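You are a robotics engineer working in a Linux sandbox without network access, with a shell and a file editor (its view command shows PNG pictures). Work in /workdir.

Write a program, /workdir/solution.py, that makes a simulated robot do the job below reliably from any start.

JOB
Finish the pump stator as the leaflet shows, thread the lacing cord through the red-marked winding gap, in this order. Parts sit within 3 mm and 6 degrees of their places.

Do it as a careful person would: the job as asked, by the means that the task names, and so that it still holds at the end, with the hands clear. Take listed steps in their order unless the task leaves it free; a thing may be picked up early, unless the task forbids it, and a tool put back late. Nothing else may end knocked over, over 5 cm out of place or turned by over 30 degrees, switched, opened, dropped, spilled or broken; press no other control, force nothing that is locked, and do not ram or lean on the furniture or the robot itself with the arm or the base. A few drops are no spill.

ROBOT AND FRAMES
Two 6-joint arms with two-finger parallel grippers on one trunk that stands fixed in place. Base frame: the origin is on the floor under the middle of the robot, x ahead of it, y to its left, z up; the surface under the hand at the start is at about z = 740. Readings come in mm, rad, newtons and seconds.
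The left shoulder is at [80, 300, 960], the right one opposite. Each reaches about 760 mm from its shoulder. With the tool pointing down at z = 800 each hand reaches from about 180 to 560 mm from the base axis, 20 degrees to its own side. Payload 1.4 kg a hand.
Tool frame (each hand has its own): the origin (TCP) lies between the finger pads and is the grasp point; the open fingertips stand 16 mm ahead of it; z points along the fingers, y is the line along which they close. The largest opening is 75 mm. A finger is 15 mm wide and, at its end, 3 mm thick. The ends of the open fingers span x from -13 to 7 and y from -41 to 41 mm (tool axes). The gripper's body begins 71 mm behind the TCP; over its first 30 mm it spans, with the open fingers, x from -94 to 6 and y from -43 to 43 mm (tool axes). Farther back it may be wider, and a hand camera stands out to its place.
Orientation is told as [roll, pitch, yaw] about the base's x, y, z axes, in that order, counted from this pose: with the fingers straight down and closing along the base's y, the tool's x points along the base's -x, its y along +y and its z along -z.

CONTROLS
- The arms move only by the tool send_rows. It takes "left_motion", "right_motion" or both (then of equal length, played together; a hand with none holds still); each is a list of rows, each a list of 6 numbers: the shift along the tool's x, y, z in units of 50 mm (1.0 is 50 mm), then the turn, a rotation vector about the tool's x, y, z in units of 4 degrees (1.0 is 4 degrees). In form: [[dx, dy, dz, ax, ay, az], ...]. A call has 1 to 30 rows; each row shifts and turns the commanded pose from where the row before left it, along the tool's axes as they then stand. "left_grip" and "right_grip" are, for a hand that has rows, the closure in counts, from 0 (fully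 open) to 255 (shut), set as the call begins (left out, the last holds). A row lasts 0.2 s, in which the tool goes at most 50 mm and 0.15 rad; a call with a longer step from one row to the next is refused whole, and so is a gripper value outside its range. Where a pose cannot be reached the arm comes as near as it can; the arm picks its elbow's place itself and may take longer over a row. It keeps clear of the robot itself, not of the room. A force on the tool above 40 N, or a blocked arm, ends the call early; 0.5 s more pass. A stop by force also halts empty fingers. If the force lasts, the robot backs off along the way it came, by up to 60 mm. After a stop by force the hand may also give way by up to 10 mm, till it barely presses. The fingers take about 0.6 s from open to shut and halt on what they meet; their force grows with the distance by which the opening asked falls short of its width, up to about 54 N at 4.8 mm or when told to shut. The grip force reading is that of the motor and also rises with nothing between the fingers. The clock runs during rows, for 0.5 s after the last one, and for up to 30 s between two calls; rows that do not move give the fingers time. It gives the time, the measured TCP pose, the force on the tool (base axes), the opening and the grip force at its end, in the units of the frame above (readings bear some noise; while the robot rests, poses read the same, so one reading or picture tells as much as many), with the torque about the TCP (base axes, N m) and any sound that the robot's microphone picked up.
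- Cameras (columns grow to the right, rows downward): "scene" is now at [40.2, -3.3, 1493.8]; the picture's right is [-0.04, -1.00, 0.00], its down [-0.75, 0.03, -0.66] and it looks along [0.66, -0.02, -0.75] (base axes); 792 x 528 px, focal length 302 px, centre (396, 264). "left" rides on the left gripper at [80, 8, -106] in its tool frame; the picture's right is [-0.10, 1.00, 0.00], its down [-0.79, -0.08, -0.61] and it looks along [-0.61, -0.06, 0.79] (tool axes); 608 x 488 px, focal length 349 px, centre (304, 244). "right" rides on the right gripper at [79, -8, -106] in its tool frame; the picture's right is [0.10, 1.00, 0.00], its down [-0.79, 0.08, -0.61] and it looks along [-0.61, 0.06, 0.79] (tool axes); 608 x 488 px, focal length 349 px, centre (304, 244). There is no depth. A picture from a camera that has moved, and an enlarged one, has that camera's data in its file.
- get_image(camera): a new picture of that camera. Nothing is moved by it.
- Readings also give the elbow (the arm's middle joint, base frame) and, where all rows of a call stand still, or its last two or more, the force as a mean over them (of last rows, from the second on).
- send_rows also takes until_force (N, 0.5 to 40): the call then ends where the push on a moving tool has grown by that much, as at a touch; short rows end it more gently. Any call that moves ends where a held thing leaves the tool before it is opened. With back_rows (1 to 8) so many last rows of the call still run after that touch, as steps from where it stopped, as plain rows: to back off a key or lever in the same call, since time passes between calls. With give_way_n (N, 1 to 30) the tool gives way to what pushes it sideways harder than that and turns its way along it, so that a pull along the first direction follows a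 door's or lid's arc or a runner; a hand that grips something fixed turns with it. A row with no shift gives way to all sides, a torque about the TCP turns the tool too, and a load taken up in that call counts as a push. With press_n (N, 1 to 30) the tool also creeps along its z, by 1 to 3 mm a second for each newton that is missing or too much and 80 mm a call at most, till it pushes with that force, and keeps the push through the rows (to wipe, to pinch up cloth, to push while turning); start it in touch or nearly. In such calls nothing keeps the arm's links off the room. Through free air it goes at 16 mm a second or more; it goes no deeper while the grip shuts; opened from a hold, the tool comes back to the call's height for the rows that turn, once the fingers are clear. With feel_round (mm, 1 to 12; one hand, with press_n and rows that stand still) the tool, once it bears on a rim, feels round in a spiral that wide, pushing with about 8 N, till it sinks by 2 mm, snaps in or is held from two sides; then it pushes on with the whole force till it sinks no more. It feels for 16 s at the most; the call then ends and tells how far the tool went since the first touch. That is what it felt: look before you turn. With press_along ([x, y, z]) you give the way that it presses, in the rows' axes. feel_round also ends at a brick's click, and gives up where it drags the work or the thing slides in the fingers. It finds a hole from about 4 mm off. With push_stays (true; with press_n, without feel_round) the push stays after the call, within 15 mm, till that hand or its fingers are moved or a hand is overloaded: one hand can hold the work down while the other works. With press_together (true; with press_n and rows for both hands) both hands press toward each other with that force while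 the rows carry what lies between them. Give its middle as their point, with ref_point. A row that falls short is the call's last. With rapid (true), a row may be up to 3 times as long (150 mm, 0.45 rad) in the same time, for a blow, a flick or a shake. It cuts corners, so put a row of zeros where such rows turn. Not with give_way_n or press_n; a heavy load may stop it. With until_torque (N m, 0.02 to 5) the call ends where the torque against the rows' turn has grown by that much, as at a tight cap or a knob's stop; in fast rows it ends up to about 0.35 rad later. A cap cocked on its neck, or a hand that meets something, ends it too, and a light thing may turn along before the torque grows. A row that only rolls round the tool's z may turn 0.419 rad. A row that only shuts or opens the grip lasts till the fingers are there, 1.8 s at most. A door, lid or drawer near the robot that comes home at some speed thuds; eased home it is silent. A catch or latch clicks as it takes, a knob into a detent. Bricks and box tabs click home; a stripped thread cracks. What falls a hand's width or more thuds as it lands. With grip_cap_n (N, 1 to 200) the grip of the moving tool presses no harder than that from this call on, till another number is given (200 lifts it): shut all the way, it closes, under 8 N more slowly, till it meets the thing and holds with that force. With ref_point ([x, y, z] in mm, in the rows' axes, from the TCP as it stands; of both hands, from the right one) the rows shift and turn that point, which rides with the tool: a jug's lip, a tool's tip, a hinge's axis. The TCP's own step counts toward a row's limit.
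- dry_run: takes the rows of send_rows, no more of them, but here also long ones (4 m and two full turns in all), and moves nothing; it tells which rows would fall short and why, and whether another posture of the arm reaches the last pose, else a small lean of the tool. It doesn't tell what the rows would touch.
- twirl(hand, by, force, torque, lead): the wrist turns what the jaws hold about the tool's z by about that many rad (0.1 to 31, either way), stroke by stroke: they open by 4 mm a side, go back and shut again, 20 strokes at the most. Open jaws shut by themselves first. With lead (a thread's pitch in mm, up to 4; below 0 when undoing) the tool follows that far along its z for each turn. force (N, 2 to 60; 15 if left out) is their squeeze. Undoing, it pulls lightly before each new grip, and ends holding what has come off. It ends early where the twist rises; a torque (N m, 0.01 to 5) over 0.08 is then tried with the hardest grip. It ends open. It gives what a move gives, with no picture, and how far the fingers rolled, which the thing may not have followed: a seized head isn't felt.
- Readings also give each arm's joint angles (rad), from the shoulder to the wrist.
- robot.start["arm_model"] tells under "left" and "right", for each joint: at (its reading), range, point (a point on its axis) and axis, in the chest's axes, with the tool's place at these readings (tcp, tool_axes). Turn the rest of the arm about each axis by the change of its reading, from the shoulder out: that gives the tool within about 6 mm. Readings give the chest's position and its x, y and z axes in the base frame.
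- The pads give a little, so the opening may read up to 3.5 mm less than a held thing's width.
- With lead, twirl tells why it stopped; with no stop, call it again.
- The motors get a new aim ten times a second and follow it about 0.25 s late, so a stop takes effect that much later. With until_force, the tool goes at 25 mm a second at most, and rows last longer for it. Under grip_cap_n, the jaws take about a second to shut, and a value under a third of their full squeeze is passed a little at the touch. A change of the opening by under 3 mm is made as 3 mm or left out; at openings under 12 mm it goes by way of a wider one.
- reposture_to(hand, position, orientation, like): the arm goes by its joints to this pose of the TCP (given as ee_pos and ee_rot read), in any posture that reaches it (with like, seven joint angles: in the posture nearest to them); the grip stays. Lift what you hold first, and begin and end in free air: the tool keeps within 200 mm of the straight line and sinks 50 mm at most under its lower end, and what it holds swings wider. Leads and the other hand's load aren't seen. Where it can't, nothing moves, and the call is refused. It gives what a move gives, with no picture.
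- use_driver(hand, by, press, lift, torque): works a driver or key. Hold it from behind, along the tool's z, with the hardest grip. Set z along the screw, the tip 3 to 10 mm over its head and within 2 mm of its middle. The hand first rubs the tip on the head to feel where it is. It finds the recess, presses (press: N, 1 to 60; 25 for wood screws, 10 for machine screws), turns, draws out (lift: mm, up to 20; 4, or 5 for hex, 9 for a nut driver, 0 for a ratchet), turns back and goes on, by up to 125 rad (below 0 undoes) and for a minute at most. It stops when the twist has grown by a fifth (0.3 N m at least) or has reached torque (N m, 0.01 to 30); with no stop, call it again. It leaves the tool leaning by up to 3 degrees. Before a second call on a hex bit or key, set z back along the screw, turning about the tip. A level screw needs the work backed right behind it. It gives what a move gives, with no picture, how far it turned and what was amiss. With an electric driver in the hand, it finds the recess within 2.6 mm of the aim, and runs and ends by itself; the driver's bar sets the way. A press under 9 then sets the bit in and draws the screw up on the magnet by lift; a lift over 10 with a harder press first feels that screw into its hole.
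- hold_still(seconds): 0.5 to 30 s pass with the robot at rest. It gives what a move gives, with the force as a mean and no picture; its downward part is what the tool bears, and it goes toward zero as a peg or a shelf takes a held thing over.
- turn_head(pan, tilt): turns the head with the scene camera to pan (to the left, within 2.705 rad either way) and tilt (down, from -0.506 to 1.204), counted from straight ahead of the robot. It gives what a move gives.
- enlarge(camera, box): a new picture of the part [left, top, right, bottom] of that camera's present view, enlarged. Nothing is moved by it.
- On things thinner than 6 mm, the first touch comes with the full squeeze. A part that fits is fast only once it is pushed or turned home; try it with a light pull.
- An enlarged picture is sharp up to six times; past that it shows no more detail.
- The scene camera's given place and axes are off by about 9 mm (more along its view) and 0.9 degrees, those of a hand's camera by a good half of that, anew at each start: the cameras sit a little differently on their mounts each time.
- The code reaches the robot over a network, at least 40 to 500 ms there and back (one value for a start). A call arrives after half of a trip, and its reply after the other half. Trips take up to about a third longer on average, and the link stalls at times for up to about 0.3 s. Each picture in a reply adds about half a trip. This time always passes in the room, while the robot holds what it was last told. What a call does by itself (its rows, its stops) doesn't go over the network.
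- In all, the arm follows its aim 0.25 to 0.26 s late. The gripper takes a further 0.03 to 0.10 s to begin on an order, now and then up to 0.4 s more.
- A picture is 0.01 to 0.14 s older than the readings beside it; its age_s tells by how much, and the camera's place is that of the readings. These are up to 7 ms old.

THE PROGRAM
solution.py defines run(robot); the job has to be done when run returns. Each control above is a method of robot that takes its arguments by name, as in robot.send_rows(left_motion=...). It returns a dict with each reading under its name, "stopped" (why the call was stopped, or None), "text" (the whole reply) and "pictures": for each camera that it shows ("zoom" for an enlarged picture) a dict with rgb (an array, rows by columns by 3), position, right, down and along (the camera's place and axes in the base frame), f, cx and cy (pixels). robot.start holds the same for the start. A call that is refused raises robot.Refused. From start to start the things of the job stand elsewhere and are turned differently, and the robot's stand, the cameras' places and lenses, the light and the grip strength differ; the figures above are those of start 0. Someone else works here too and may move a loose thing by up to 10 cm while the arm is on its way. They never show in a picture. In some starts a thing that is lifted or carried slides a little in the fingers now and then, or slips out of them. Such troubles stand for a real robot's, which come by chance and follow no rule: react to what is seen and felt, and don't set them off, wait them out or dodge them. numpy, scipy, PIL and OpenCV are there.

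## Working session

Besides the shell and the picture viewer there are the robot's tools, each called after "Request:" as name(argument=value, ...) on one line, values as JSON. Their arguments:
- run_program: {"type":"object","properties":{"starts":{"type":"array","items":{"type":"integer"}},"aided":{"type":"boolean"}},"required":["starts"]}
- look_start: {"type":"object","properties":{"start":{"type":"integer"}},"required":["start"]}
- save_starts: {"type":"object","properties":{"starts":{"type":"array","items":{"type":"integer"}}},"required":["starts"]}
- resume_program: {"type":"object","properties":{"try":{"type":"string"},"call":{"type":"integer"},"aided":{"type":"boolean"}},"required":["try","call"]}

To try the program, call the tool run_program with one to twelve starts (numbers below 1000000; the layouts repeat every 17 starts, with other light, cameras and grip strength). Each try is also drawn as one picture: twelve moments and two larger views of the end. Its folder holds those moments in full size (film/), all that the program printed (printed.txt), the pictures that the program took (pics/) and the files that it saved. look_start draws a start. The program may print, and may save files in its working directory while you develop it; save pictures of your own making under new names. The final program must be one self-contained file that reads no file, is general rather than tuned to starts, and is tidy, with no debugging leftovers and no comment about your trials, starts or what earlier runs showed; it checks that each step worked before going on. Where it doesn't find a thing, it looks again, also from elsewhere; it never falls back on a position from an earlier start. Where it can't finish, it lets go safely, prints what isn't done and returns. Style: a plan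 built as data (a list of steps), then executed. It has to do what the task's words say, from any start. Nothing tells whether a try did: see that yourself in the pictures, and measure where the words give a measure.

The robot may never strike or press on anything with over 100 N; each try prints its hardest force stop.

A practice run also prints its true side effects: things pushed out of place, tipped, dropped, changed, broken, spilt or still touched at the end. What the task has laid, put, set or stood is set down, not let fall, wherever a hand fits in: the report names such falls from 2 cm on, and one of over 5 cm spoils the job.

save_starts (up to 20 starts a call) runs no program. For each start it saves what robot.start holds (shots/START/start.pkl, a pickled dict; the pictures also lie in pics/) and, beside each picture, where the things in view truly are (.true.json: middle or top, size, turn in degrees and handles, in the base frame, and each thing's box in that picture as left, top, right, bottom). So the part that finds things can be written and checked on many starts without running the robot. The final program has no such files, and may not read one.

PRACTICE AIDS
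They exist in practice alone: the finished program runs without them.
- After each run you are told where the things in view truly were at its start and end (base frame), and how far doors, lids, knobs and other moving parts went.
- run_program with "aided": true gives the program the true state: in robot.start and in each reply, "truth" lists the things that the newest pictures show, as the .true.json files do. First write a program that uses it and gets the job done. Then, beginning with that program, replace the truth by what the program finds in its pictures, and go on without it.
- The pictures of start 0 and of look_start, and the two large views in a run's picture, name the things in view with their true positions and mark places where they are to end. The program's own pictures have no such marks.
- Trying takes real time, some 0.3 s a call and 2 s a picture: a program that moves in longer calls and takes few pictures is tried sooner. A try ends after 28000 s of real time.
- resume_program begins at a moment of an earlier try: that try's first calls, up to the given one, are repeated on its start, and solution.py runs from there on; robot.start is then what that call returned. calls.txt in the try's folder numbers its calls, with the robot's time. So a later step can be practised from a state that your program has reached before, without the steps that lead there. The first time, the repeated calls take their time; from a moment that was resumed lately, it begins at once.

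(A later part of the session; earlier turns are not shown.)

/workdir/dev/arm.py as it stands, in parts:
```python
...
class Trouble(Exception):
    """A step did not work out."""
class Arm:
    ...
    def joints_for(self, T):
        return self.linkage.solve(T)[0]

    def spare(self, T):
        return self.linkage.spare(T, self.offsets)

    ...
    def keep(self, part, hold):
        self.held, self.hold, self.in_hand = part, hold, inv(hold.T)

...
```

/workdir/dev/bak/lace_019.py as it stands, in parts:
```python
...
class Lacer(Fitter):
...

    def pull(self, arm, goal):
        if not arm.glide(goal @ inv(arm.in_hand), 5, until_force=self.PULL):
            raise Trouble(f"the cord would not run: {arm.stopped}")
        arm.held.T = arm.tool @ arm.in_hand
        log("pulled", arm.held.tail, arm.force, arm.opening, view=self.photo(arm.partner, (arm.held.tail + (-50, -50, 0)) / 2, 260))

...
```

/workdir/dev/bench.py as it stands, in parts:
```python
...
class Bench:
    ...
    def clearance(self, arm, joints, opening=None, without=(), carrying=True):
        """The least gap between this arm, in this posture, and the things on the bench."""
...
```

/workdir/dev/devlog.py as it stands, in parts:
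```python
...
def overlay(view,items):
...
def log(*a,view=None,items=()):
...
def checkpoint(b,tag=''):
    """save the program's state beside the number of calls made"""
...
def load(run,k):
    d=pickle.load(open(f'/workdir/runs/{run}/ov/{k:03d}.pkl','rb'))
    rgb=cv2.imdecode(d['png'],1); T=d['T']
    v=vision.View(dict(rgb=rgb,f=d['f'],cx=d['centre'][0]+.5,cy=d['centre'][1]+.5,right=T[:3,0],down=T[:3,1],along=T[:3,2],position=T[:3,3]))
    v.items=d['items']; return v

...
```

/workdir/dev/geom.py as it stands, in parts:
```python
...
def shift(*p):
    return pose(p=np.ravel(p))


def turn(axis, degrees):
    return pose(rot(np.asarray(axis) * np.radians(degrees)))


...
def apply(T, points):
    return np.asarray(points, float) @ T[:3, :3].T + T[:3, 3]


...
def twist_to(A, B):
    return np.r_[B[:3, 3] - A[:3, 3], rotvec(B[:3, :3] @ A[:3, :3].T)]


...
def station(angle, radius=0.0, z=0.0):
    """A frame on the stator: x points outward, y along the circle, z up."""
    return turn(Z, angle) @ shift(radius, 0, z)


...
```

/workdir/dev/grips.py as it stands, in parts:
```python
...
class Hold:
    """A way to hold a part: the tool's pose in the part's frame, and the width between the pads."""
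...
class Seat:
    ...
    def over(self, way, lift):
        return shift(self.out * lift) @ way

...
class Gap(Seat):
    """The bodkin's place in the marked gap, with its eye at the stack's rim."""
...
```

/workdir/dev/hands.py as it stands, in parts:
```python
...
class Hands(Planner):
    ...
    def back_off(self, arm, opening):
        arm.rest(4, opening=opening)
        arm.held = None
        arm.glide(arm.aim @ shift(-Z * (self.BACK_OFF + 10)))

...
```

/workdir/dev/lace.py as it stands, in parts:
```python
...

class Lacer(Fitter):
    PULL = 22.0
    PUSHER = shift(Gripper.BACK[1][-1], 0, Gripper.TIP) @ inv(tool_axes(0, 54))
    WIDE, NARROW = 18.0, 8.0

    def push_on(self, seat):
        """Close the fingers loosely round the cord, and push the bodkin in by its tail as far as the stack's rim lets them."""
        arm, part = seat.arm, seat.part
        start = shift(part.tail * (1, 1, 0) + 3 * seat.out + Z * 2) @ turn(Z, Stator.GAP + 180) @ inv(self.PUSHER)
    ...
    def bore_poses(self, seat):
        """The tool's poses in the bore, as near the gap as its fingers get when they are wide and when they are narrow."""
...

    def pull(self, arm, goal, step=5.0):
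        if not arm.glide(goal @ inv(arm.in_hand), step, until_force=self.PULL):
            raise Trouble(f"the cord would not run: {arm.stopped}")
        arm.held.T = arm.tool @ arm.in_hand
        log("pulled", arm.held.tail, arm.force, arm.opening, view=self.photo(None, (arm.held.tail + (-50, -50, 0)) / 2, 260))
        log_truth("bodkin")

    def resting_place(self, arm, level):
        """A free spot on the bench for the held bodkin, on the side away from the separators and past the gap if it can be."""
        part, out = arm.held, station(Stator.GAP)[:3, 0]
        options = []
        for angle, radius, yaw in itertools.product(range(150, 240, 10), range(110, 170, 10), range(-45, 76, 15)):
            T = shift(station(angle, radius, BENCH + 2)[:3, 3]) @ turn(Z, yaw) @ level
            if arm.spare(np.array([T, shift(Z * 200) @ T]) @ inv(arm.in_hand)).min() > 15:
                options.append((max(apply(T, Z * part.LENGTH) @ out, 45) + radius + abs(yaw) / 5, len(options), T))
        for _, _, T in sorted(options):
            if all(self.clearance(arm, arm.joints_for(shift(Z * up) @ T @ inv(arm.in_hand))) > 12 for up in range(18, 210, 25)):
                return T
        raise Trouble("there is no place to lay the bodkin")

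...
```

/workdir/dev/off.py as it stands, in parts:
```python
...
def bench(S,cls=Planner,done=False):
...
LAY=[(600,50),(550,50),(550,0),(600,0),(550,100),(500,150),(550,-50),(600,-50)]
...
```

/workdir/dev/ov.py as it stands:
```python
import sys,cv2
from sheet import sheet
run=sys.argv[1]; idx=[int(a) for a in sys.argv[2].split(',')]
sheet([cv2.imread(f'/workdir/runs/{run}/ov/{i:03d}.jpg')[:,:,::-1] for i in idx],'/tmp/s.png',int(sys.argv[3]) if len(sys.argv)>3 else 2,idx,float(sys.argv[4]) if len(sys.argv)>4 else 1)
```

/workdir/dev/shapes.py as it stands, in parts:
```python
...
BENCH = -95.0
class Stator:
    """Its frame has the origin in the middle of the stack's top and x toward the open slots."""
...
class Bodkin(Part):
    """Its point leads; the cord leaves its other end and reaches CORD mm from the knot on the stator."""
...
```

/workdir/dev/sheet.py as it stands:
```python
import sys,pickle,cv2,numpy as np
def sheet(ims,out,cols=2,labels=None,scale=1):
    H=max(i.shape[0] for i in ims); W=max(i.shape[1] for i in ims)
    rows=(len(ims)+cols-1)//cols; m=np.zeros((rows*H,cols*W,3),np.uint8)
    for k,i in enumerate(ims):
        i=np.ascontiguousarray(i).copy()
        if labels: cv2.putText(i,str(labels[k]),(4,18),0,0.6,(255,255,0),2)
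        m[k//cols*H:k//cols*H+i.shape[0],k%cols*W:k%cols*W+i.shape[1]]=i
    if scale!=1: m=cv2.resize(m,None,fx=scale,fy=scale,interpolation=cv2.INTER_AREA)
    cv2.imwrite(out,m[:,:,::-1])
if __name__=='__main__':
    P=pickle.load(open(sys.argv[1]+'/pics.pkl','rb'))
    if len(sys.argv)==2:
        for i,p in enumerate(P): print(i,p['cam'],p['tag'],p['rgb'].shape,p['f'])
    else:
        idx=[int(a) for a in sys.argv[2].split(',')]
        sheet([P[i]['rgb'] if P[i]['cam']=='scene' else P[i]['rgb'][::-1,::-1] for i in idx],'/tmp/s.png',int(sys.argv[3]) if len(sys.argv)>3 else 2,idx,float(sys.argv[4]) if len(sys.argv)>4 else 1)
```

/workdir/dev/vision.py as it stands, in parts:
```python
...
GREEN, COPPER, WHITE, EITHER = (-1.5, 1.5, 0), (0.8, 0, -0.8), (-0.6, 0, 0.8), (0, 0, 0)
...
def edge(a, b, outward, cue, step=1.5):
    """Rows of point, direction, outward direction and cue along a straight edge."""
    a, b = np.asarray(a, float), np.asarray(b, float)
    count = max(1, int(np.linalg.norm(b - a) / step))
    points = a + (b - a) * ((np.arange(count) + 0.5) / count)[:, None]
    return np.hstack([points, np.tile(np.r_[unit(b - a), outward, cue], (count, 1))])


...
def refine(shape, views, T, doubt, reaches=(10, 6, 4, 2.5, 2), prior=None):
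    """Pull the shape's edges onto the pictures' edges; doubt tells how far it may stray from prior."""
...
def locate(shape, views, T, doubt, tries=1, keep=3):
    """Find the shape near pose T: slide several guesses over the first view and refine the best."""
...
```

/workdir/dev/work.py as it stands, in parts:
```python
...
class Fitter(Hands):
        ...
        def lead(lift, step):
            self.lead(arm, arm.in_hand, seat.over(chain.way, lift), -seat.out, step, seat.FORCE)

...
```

```bash
cd /workdir/dev; python3 - <<'E'
s=open('lace.py').read()
a=s.index("    def resting_place(")
s=s[:a]+'''    def resting_way(self, arm):
        """The held bodkin's way down to a free spot, on the side away from the separators and past the gap if it can be."""
        out, options = station(Stator.GAP)[:3, 0], []
        for angle, radius, yaw in itertools.product(range(150, 240, 10), range(110, 170, 10), range(-45, 76, 15)):
            tail = station(angle, radius, BENCH + 2)[:3, 3]
            way = np.array([bodkin_pose(tail + Z * height, yaw, pitch) for height, pitch in ((215, 20), (120, 14), (60, 8), (18, 4))])
            if arm.spare(way @ inv(arm.in_hand)).min() > 15:
                options.append((max(tail @ out, 45) + radius + abs(yaw) / 5, len(options), way))
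        for _, _, way in sorted(options):
            if all(self.clearance(arm, joints) > 12 for joints in arm.joints_for(way @ inv(arm.in_hand))):
                return way
        raise Trouble("there is no place to lay the bodkin")

    def draw_through(self, seat):
        """Draw the bodkin into the bore, raising its point so that the arm reaches, then up with the cord, and lay it down."""
        arm, part = seat.arm, seat.part
        ways = [np.array([bodkin_pose(seat.out * radius + Z * height, 0, pitch) for radius, height in ((34, 5), (38, 50), (70, 200))])
                for pitch in (20, 10, 30, 0)]
        for goal in max(ways, key=lambda way: min(arm.spare(way @ inv(arm.in_hand)).min(), 30)):
            self.pull(arm, goal)
        checkpoint(self, "drawn")
        for goal in self.resting_way(arm):
            self.pull(arm, goal)
        self.lead(arm, arm.in_hand, shift(-Z * 26) @ goal, -Z, 3)
        part.T = shift(-Z * 18) @ goal
        self.back_off(arm, 20)
'''
s=s.replace('''class Lacer(Fitter):''','''def bodkin_pose(tail, yaw, pitch):
    """The bodkin with its tail here, turned from the gap's line by yaw and its point raised by pitch."""
    return shift(tail) @ turn(Z, Stator.GAP + yaw) @ turn(Y, 90 + pitch) @ shift(-Z * Bodkin.LENGTH)


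class Lacer(Fitter):''').replace("def pull(self, arm, goal, step=5.0):","def pull(self, arm, goal):").replace("inv(arm.in_hand), step, until_force","inv(arm.in_hand), 4.5, until_force")
open('lace.py','w').write(s)
E
cat > /tmp/t5.py <<'E'
from off import *
from lace import *
for S in LAY:
    b=bench(S,Lacer,True); seat=Gap(); arm=seat.arm=b.arms[1]; part=seat.part=Bodkin(shift(-Z*5)@seat.over(seat.T,-2)); b.parts.append(part); w,n=b.bore_poses(seat)
    arm.keep(part,Hold(inv(part.T)@n,5)); arm.opening=3.5
    assert np.allclose(bodkin_pose(part.tail,0,0),part.T)
    t=time.time(); T=b.resting_way(arm)[-1]; print(S,'   place',apply(T,Z*58).round(),T[:3,3].round(),round(time.time()-t,1))
E
./py /tmp/t5.py | grep place; ./py -c "import e12"
```

```text
(600, 50)    place [-121.   70.  -75.] [-92. 120. -71.] 0.6
(550, 50)    place [-122.   44.  -75.] [-107.  100.  -71.] 0.5
(550, 0)    place [-113.   65.  -75.] [-98. 121. -71.] 0.6
(600, 0)    place [-121.   70.  -75.] [-92. 120. -71.] 0.7
(550, 100)    place [-132.   48.  -75.] [-91.  89. -71.] 0.6
(500, 150)    place [-132.   48.  -75.] [-91.  89. -71.] 0.4
(550, -50)    place [-113.   65.  -75.] [-98. 121. -71.] 0.7
(600, -50)    place [-113.   65.  -75.] [-98. 121. -71.] 0.6
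```

Request:
resume_program(try="019_start0", call=79, aided=true)

```text
start 0: the program ran to its end; ended at 292 s after 65 calls; force stops 0; side effects: none; picture: runs/021_start0/film.png
truly, at the start (base frame, mm): slot wedge middle [546.0, 365.0, 779.0], turned -90.0 degrees; slot wedge middle [546.0, 329.0, 779.0], turned -90.0 degrees; slot wedge middle [546.0, 293.0, 779.0], turned -90.0 degrees; slot wedge middle [546.0, 257.0, 779.0], turned -90.0 degrees; slot wedge middle [546.0, 221.0, 779.0], turned -90.0 degrees; slot wedge middle [546.0, 185.0, 779.0], turned -90.0 degrees; phase separator middle [525.0, -200.0, 766.0], turned -90.0 degrees; phase separator middle [525.0, -248.0, 766.0], turned -90.0 degrees; phase separator middle [525.0, -296.0, 766.0], turned -90.0 degrees; blue lead sleeve middle [525.0, -345.0, 782.0], turned -90.0 degrees; lacing cord middle [500.0, -54.0, 772.0]; red-marked winding gap top [554.0, 4.0, 843.0], turned -45.0 degrees; lacing bodkin middle [517.0, -105.0, 755.0], turned -91.0 degrees; yellow patch lead middle [500.0, 549.0, 743.0]; blue patch lead middle [600.0, 549.0, 743.0]; blue plug middle [626.0, 660.0, 746.0], turned 0.0 degrees
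truly, at the end (base frame, mm): slot wedge middle [546.0, 365.0, 779.0], turned -90.0 degrees; slot wedge middle [546.0, 329.0, 779.0], turned -90.0 degrees; slot wedge middle [546.0, 293.0, 779.0], turned -90.0 degrees; slot wedge middle [546.0, 257.0, 779.0], turned -90.0 degrees; slot wedge middle [546.0, 221.0, 779.0], turned -90.0 degrees; slot wedge middle [546.0, 185.0, 779.0], turned -90.0 degrees; phase separator middle [525.0, -200.0, 766.0], turned -90.0 degrees; phase separator middle [525.0, -248.0, 766.0], turned -90.0 degrees; phase separator middle [525.0, -296.0, 766.0], turned -90.0 degrees; red lead sleeve middle [525.0, -382.0, 782.0], turned -90.0 degrees; yellow lead sleeve middle [525.0, -419.0, 782.0], turned -90.0 degrees; blue lead sleeve middle [525.0, -345.0, 782.0], turned -90.0 degrees; lacing cord middle [525.0, 26.0, 823.0]; red-marked winding gap top [554.0, 4.0, 843.0], turned -45.0 degrees; yellow patch lead middle [500.0, 549.0, 743.0]; yellow plug middle [474.0, 660.0, 746.0], turned 0.0 degrees
```

```bash
cd /workdir/dev; grep -v "settle\|  lead" ../runs/021_start0/log.txt | cut -c1-220; tail -22 ../runs/021_start0/log.txt | grep lead | cut -c1-200
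```

```text
    1 c0 t0 wall clock 1798962260.80 
    2 c79 t0 bore 32 [(22.0), (26.999999999999996)] 8.54 
   10 c82 t177 pinch [ov1]
   13 c83 t179 cord 2.30 
   38 c91 t188 pushed [ov2]
   59 c97 t201 stator right 0.61 230 [-1.82  1.7  -0.25  0.14  0.09  0.43] [ov3]
   61 c98 t201 stator right 0.58 223 [ 0.02  0.06 -0.01  0.02 -0.04  0.01] [ov4]
   62 c98 t201 examine right [(0.69), (0.69), (0.39), (0.4), (0.31), (0.34), (0.33), (0.32)] [ov5]
   62 c98 t201 SEATED 0.83 55 [ 5.04 -1.6  -2.8  -4.56  0.06 -0.01] 
   62 c98 t201 TRUTH lacing bodkin [565.0, 13.0, 836.0] yaw -132.00 tilt 0 [835.0, 838.0] 
   62 c98 t201 bite 15.45 
   62 c98 t201 CHECKPOINT 98 pushed 
   69 c101 t207 stator right 0.73 162 [ 3.67  0.01  2.5  -0.04 -0.13 -0.09] [ov6]
   88 c111 t220 astride [ 1.75  2.98 -1.64  0.37 -0.38  0.22] [4.79 3.04 0.51] [ov7]
   96 c113 t222 closed 3.50 [ 2.54  2.39 -1.66  0.35 -0.55  0.25] [4.19 2.01 0.23] [ov8]
   96 c113 t222 CHECKPOINT 113 taken 
  113 c115 t227 pulled [-26.74 -24.9    0.37] [ 4.13  2.11 -0.81] 3.50 [ov9]
  113 c115 t227 TRUTH lacing bodkin [588.0, 37.0, 854.0] yaw -135.00 tilt 21 [842.0, 866.0] 
  126 c117 t230 pulled [-28.53 -26.81  44.11] [ 0.04  0.22 -1.04] 3.50 [ov10]
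  126 c117 t230 TRUTH lacing bodkin [585.0, 36.0, 898.0] yaw -135.00 tilt 22 [886.0, 910.0] 
  159 c120 t240 pulled [-51.08 -48.7  193.17] [ 0.24  0.32 -0.91] 3.50 [ov11]
  159 c120 t240 TRUTH lacing bodkin [561.0, 15.0, 1048.0] yaw -135.00 tilt 22 [1035.0, 1060.0] 
  159 c120 t240 CHECKPOINT 120 drawn 
  186 c123 t250 pulled [-123.09   43.18  122.77] [ 0.21  0.09 -0.15] 3.50 [ov12]
  186 c123 t250 TRUTH lacing bodkin [474.0, 113.0, 971.0] yaw -91.00 tilt 12 [964.0, 979.0] 
  203 c125 t256 pulled [-124.26   43.91   29.86] [ 0.13 -0.32  0.29] 3.50 [ov13]
  203 c125 t256 TRUTH lacing bodkin [475.0, 115.0, 876.0] yaw -91.00 tilt 6 [872.0, 881.0] 
  220 c127 t261 pulled [-122.76   43.98  -31.46] [-1.14 -0.99 -0.08] 3.50 [ov14]
  220 c127 t261 TRUTH lacing bodkin [476.0, 115.0, 812.0] yaw -90.00 tilt 0 [810.0, 814.0] 
  233 c129 t265 pulled [-123.08   44.83  -73.71] [-2.53 -2.63  0.72] 3.50 [ov15]
  233 c129 t265 TRUTH lacing bodkin [476.0, 116.0, 768.0] yaw -90.00 tilt 4 [764.0, 771.0] 
  287 c144 t291 end [ov16]
  233 c129 t265   lead 27.55 [ 0.92 -0.35  0.  ] lag [ 0.94 -0.3  -1.49] [-2.53 -2.63  0.72] 
  237 c130 t266   lead 22.77 [1.01 0.32 0.  ] lag [1.53 0.11 0.24] [-1.62 -1.14 -0.05] 
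  240 c131 t268   lead 22.56 [-0.24 -0.36  0.  ] lag [ 0.93 -0.34 -2.5 ] [0.13 0.03 0.41] 
  244 c132 t269   lead 20.76 [-0.65 -0.76  0.  ] lag [ 0.38 -0.95 -3.7 ] [1.18 1.07 0.42] 
  247 c133 t270   lead 15.88 [0.41 0.28 0.  ] lag [ 1.03 -0.38 -1.83] [ 2.26  1.69 -0.28] 
  251 c134 t271   lead 12.39 [0.36 0.91 0.  ] lag [ 1.2   0.4  -1.37] [-4.15 -3.52  0.74] 
  254 c135 t273   lead 9.68 [ 0.64 -0.08  0.  ] lag [ 1.7  -0.05 -1.67] [-0.88 -0.99  0.64] 
  258 c136 t274   lead 9.07 [-1.   -0.54  0.  ] lag [ 0.48 -0.53 -4.02] [-4.06 -3.27  1.23] 
  261 c137 t275   lead 9.05 [-2.11 -2.12  0.  ] lag [-1.16 -2.38 -6.93] [0.94 0.83 1.9 ] 
  263 c138 t277   lead 8.95 [-1.95 -2.11  0.  ] lag [-2.24 -3.58 -9.75] [4.13 2.79 2.46] 
  265 c139 t278   lead 8.67 [-1.57 -2.01  0.  ] lag [ -3.1   -4.75 -12.31] [-3.62 -3.15  2.65] 
  267 c140 t279   lead 8.56 [-1.84 -2.07  0.  ] lag [ -4.25  -5.97 -15.15] [3.02 1.96 3.64] 
```

```bash
cd /workdir/dev; ./py ov.py 021_start0 8,10,11,13,15,16 2 0.75
```

```text
(no output)
```

View /tmp/s.png

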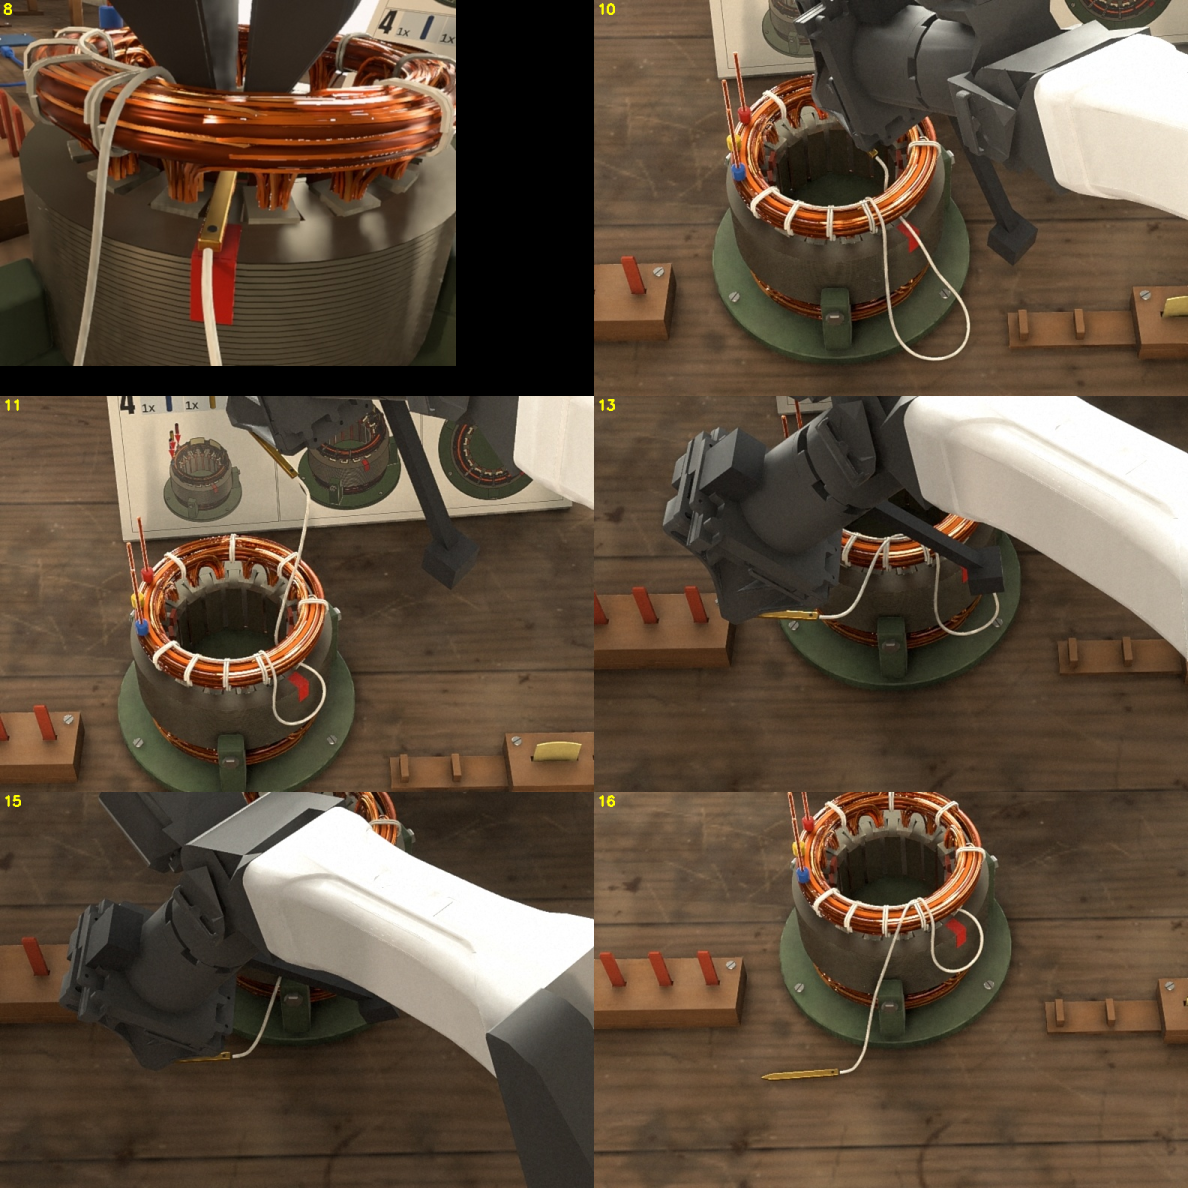

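```bash
cd /workdir/dev
grep -v "settle\|  lead" ../runs/019_start18/log.txt | sed -n '8,40p' | cut -c1-520; ./py ov.py 019_start18 4,13,14,15,16 3 0.7
```

```text
   20 c9 t6 phase separator [((0.45), ([ -67.2, -245.6,  -83. ])), ((0.45), ([ -66.9, -293.7,  -83. ])), ((0.44), ([ -66.6, -341.7,  -83. ])), ((0.43), ([ -66.6, -341.7,  -83. ])), ((0.43), ([ -66.9, -293.7,  -83. ])), ((0.43), ([ -66.6, -341.7,  -83. ])), ((0.23), ([ -74.3, -147.1,  -83. ])), ((0.17), ([ -66. , -450.8,  -82.9])), ((0.16), ([ -51. , -464.4,  -82.9])), ((0.16), ([ -51. , -464.3,  -82.8]))] 
   20 c9 t6 slot wedge [((0.67), ([-50.8, 210.4, -87. ])), ((0.67), ([-50.8, 138.6, -87. ])), ((0.67), ([-51. , 282.1, -87. ])), ((0.66), ([ -71.1, -425.1,  -87.1])), ((0.65), ([-51.1, 317.9, -87. ])), ((0.65), ([-50.8, 174.5, -87. ])), ((0.61), ([-51.1, 246.2, -87. ])), ((0.32), ([ 52.1,  74.7, -86.9])), ((0.27), ([ 44.5, -65.8, -87. ])), ((0.16), ([ 58.3, -66.6, -87. ]))] 
   25 c10 t6 bodkin [((0.34), (0.57), ([ -58., -158.,  -85.]), ([-0.01, -1.  , -0.  ])), ((0.19), (0.37), ([ -59., -159.,  -85.]), ([-0.,  1., -0.])), ((0.25), (0.44), ([ 50., -44., -85.]), ([-0.81,  0.58,  0.  ])), ((0.2), (0.44), ([ 55., -48., -85.]), ([ 0.76, -0.65, -0.  ])), ((0.24), (0.46), ([ 62., -53., -85.]), ([ 0.83, -0.56, -0.  ]))] [ov4]
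   34 c12 t18 stator left 0.76 501 [-5.43 -1.47 -1.46 -1.02  0.58  1.68] [ov5]
   44 c14 t27 stator left 0.69 416 [ 1.59 -1.67 -2.07 -0.23  0.71 -0.34] [ov6]
   57 c17 t39 stator left 0.71 503 [ 0.41 -1.44  0.3  -0.14 -0.19  0.27] [ov7]
   66 c19 t46 stator left 0.63 410 [-0.06 -2.53  1.96 -0.13 -0.32  0.35] [ov8]
   66 c19 t46 offsets [(0.09), (-0.19), (0.53), (-0.98), (-0.14), (2.34)] [-487.4   257.27  126.97] 
   83 c22 t58 stator right 0.67 438 [ 5.33  2.89 10.92 -0.11 -3.37 -0.66] [ov9]
   94 c24 t66 stator right 0.72 543 [-1.28  1.84  8.52  0.53 -1.   -0.94] [ov10]
  106 c27 t78 stator right 0.64 442 [-2.07 -0.36 -0.42  0.01 -0.27 -0.06] [ov11]
  112 c29 t84 stator right 0.82 550 [-2.06  2.93 -1.67  0.23  0.28  0.13] [ov12]
  112 c29 t84 offsets [(-2.05), (0.48), (0.56), (2.02), (-2.76), (-0.33)] [-476.28 -348.27  126.33] 
  112 c29 t84 CHECKPOINT 29 setup 
  112 c29 t84 vantage right 1.00 1 [ 27.18  -0.54 230.69] 
  118 c31 t89 study [(0, (0.31), (0.4), ([ -59.9, -158.6,  -84.6]), ([ 1.  ,  0.01, -0.02])), (0, (0.63), (0.88), ([ -59.5, -156.9,  -84.5]), ([ 0.04, -1.  , -0.01])), (0, (0.3), (0.36), ([ -60.6, -157.2,  -82.8]), ([1.  , 0.  , 0.03])), (0, (0.74), (0.93), ([ -59.8, -158.9,  -84.9]), ([-0.09, -1.  ,  0.01]))] [ov13]
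  118 c31 t89 vantage right 1.00 1 [-159.91    0.95  126.19] 
  126 c33 t94 study [((0.74), (0.51), (0.65), ([ -61.2, -158.3,  -92.3]), ([-0.08, -1.  , -0.02])), ((0.63), (0.48), (0.61), ([ -60.5, -157.8,  -91.8]), ([ 0.04, -1.  , -0.06])), ((0.31), (0.51), (0.66), ([ -61. , -158.5,  -90.1]), ([ 1.  , -0.01, -0.  ])), ((0.3), (0.39), (0.51), ([ -61.7, -157.1,  -89.6]), ([1.  , 0.  , 0.02]))] [ov14]
  126 c33 t94 TRUTH lacing bodkin [488.0, -113.0, 746.0] yaw -91.00 tilt 90 [744.0, 749.0] 
  126 c33 t94 CHECKPOINT 33 studied 
  126 c33 t94 ===== bodkin in the marked gap 
  140 c33 t94 chain 67.07 [('right', 46), ('left', 98), ('right', 20)] 9.00 
  140 c33 t94 vantage right 0.94 1 [-80.23 -65.02 167.27] 
  153 c35 t112 look right lacing bodkin 0.43 45 [ 0.1  -0.89  0.49  0.97 -0.03 -0.67] [0.9  0.48 1.79] [ov15]
  153 c35 t112 vantage right 0.94 1 [-70.87 -69.31 153.21] 
  156 c37 t114 look right lacing bodkin 0.43 44 [ 0.46 -1.63 -1.17 -0.44 -0.11 -1.17] [0.87 0.65 1.83] [ov16]
  156 c37 t114 Traceback (most recent call last):
  File "/workdir/dev/e11.py", line 30, in run
    b.place(seat); b.examine(seat)
    ~~~~~~~^^^^^^
  File "/workdir/dev/work.py", line 132, in place
    self.pick(chain)
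    ~~~~~~~~~^^^^^^^
```

View /tmp/s.png

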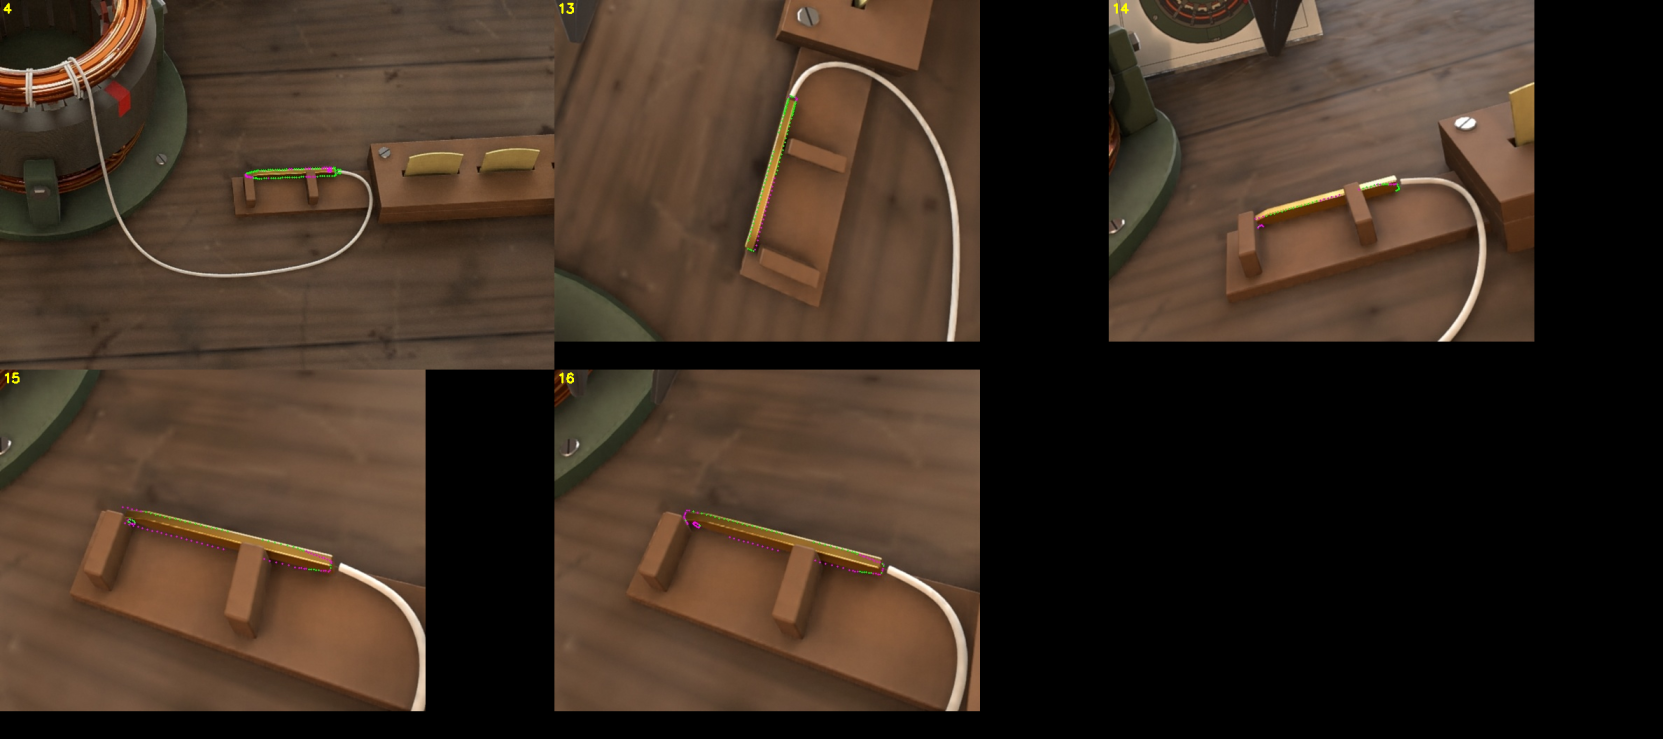

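```bash
cd /workdir/dev; cp shapes.py bak/shapes_021.py; cp hands.py bak/hands_021.py; cp eyes.py bak/eyes_021.py; cat > /tmp/t6.py <<'E'
import devlog,pickle,time,glob
devlog.STATE['offline']=True
from lace import *
from sheet import sheet
def creases(eye, middle, half, cue, step=1.5):
    rows=[]
    for along,i,j in ((0,1,2),(1,2,0),(2,0,1)):
        for si,sj in itertools.product((-1,1),repeat=2):
            E=np.eye(3); corner=middle+half*(E[i]*si+E[j]*sj)
            if (eye-corner)[i]*si>0 or (eye-corner)[j]*sj>0:
                way=E[along]*(half[along]-1)
                if along==2 or corner[2]>middle[2]: rows.append(edge(corner-way,corner+way,E[i]*si+E[j]*sj,cue,step))
    return np.vstack(rows)
class Rests:
    def __init__(s,boxes): s.boxes=boxes
    def edges(s,eye): return np.vstack([creases(eye,m,h,EITHER,2 if h[1]>10 else 1) for m,h in s.boxes])
ims=[]
for run,cp,ks in (('019_start18',33,(13,14,15,16)),('019_start0',34,(13,14,15,16)),('019_start24',33,(13,14,15,16))):
    b=pickle.load(open(sorted(glob.glob(f'/workdir/runs/{run}/cp/*.pkl'),key=lambda f:int(f.split('/')[-1][:-4]))[1],'rb'))
    origin=b.racks[-2][0]*(1,1,0)+Z*BENCH
    shape=Rests([(m-origin,h) for m,h in b.racks[-3:]])
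    for k in ks:
        v=devlog.load(run,k)
        def solid(p): return np.any([(np.abs(p-m)<h-0.3).all(1) for m,h in b.racks],0)
        v.screens=[solid]
        t=time.time(); f=locate(shape,[v],shift(origin),np.r_[4,4,3,np.radians([.5,.5,1])],8)
        log(run,k,f.share,f.count,twist_to(shift(origin),f.T),np.sqrt(np.diag(f.covariance))[:3],time.time()-t)
        v.screens=[]; ims.append(devlog.overlay(v,[(shape,f.T)]))
sheet(ims,'/tmp/s.png',4,None,0.65)
E
./py /tmp/t6.py
```

```text
    0 c0 t0 019_start18 13 0.54 108 [-3.48 -0.88 -0.74  0.02 -0.02  0.4 ] [0.27 0.15 1.11] 0.39 
    1 c0 t0 019_start18 14 0.68 110 [-3.2  -0.99 -2.68 -0.09 -0.01  0.27] [0.61 0.13 0.59] 0.39 
    1 c0 t0 019_start18 15 0.43 109 [-3.16 -2.59 -0.58 -0.07 -0.17 -0.1 ] [0.3  0.34 0.75] 0.36 
    2 c0 t0 019_start18 16 0.46 116 [-3.91 -3.24  0.19  0.06 -0.04  0.18] [0.26 0.35 0.67] 0.37 
    2 c0 t0 019_start0 13 0.53 107 [-4.29 -1.57 -1.61 -0.08  0.02 -0.91] [0.27 0.16 0.9 ] 0.32 
    2 c0 t0 019_start0 14 0.63 101 [-1.88 -1.44 -2.35 -0.13 -0.03  0.47] [0.92 0.15 0.69] 0.35 
    3 c0 t0 019_start0 15 0.50 78 [-2.41 -2.67 -2.04 -0.08 -0.05 -0.65] [0.25 0.6  0.89] 0.40 
    3 c0 t0 019_start0 16 0.53 65 [-2.91 -0.95 -2.62 -0.17  0.01  0.5 ] [0.14 1.31 0.59] 0.37 
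    3 c0 t0 019_start24 13 0.59 120 [-1.18 -3.46  0.55  0.02 -0.    0.26] [0.16 0.16 0.82] 0.32 
    4 c0 t0 019_start24 14 0.57 143 [ 0.99 -2.19  0.76 -0.18  0.02  0.55] [0.62 0.17 0.49] 0.35 
    4 c0 t0 019_start24 15 0.55 124 [-1.61 -2.61 -0.26 -0.07  0.1   0.47] [0.28 0.52 0.72] 0.39 
    5 c0 t0 019_start24 16 0.52 100 [-2.47 -3.22 -0.37  0.29  0.01  0.24] [0.15 1.36 0.63] 0.39 
```

View /tmp/s.png

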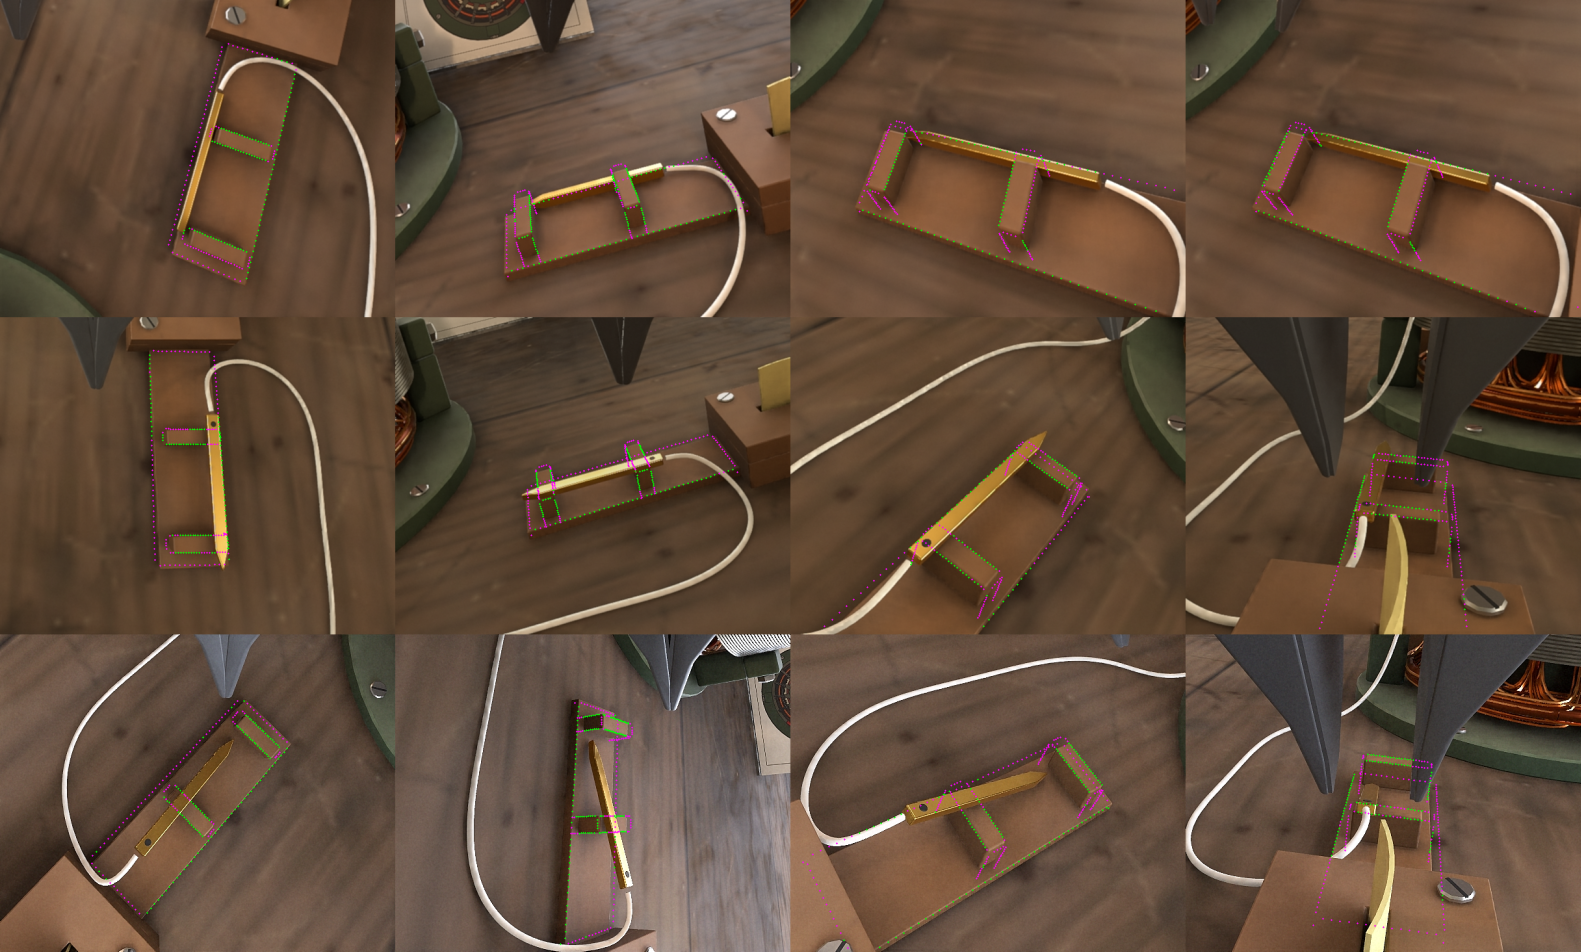

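```bash
cd /workdir/dev; cat > /tmp/t7.py <<'E'
exec(open('/tmp/t6.py').read().split("ims=[]")[0])
data=[]
for run,ks in (('019_start18',(13,14,15)),('019_start0',(13,14,15)),('019_start24',(13,14,15))):
    b=pickle.load(open(sorted(glob.glob(f'/workdir/runs/{run}/cp/*.pkl'),key=lambda f:int(f.split('/')[-1][:-4]))[1],'rb'))
    origin=b.racks[-2][0]*(1,1,0)+Z*BENCH
    for k in ks: data.append([devlog.load(run,k),shift(origin-(2,2,0))])
def make(p):
    L,t,h,w,ph,sep,end=p
    return Rests([(np.array([0,(end-39)/2,ph/2]),np.array([w,(end+39)/2,ph/2])),(np.array([0,0,h/2]),np.array([L,t,h/2])),(np.array([0,sep,h/2]),np.array([L,t,h/2]))])
def score(p,full=False):
    sh=make(p); tot=[]
    for d in data:
        v,T=d
        v.screens=[lambda q,T=T:np.any([(np.abs(apply(inv(T),q)-m)<h-0.3).all(1) for m,h in sh.boxes],0)]
        f=locate(sh,[v],T,np.r_[4,4,3,np.radians([.5,.5,1])],8) if full else refine(sh,[v],T,np.r_[2,2,2,np.radians([.5,.5,1])],(5,3,2))
        if full: d[1]=f.T
        tot.append(f.merit)
    return np.mean(tot)
p=np.array([11,2.8,14,14,4,40,48.]); print(score(p,True))
for rnd in range(2):
    for i,st in enumerate((.4,.25,.6,.4,.6,.4,.6)):
        vals=[(score(p+np.eye(7)[i]*st*k),k) for k in (-2,-1,0,1,2)]
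        p[i]+=st*max(vals)[1]; print(i,p[i],[round(float(v),3) for v,_ in vals])
    print(score(p,True))
E
./py /tmp/t7.py
```

```text
0.5688265432152947
0 10.2 [0.567, 0.561, 0.556, 0.547, 0.538]
1 2.8 [0.493, 0.503, 0.567, 0.533, 0.493]
2 13.4 [0.56, 0.571, 0.567, 0.569, 0.55]
3 14.0 [0.484, 0.549, 0.571, 0.522, 0.492]
4 4.0 [0.564, 0.566, 0.571, 0.566, 0.547]
5 40.0 [0.536, 0.562, 0.571, 0.558, 0.529]
6 49.2 [0.573, 0.57, 0.571, 0.569, 0.573]
0.577907479411103
0 9.799999999999999 [0.569, 0.584, 0.581, 0.566, 0.56]
1 2.8 [0.505, 0.522, 0.584, 0.558, 0.528]
2 14.0 [0.576, 0.584, 0.584, 0.585, 0.569]
3 14.0 [0.496, 0.561, 0.585, 0.522, 0.485]
4 4.6 [0.541, 0.567, 0.585, 0.588, 0.574]
5 39.6 [0.584, 0.613, 0.588, 0.569, 0.531]
6 49.2 [0.585, 0.587, 0.613, 0.603, 0.591]
0.6285225734069242
```

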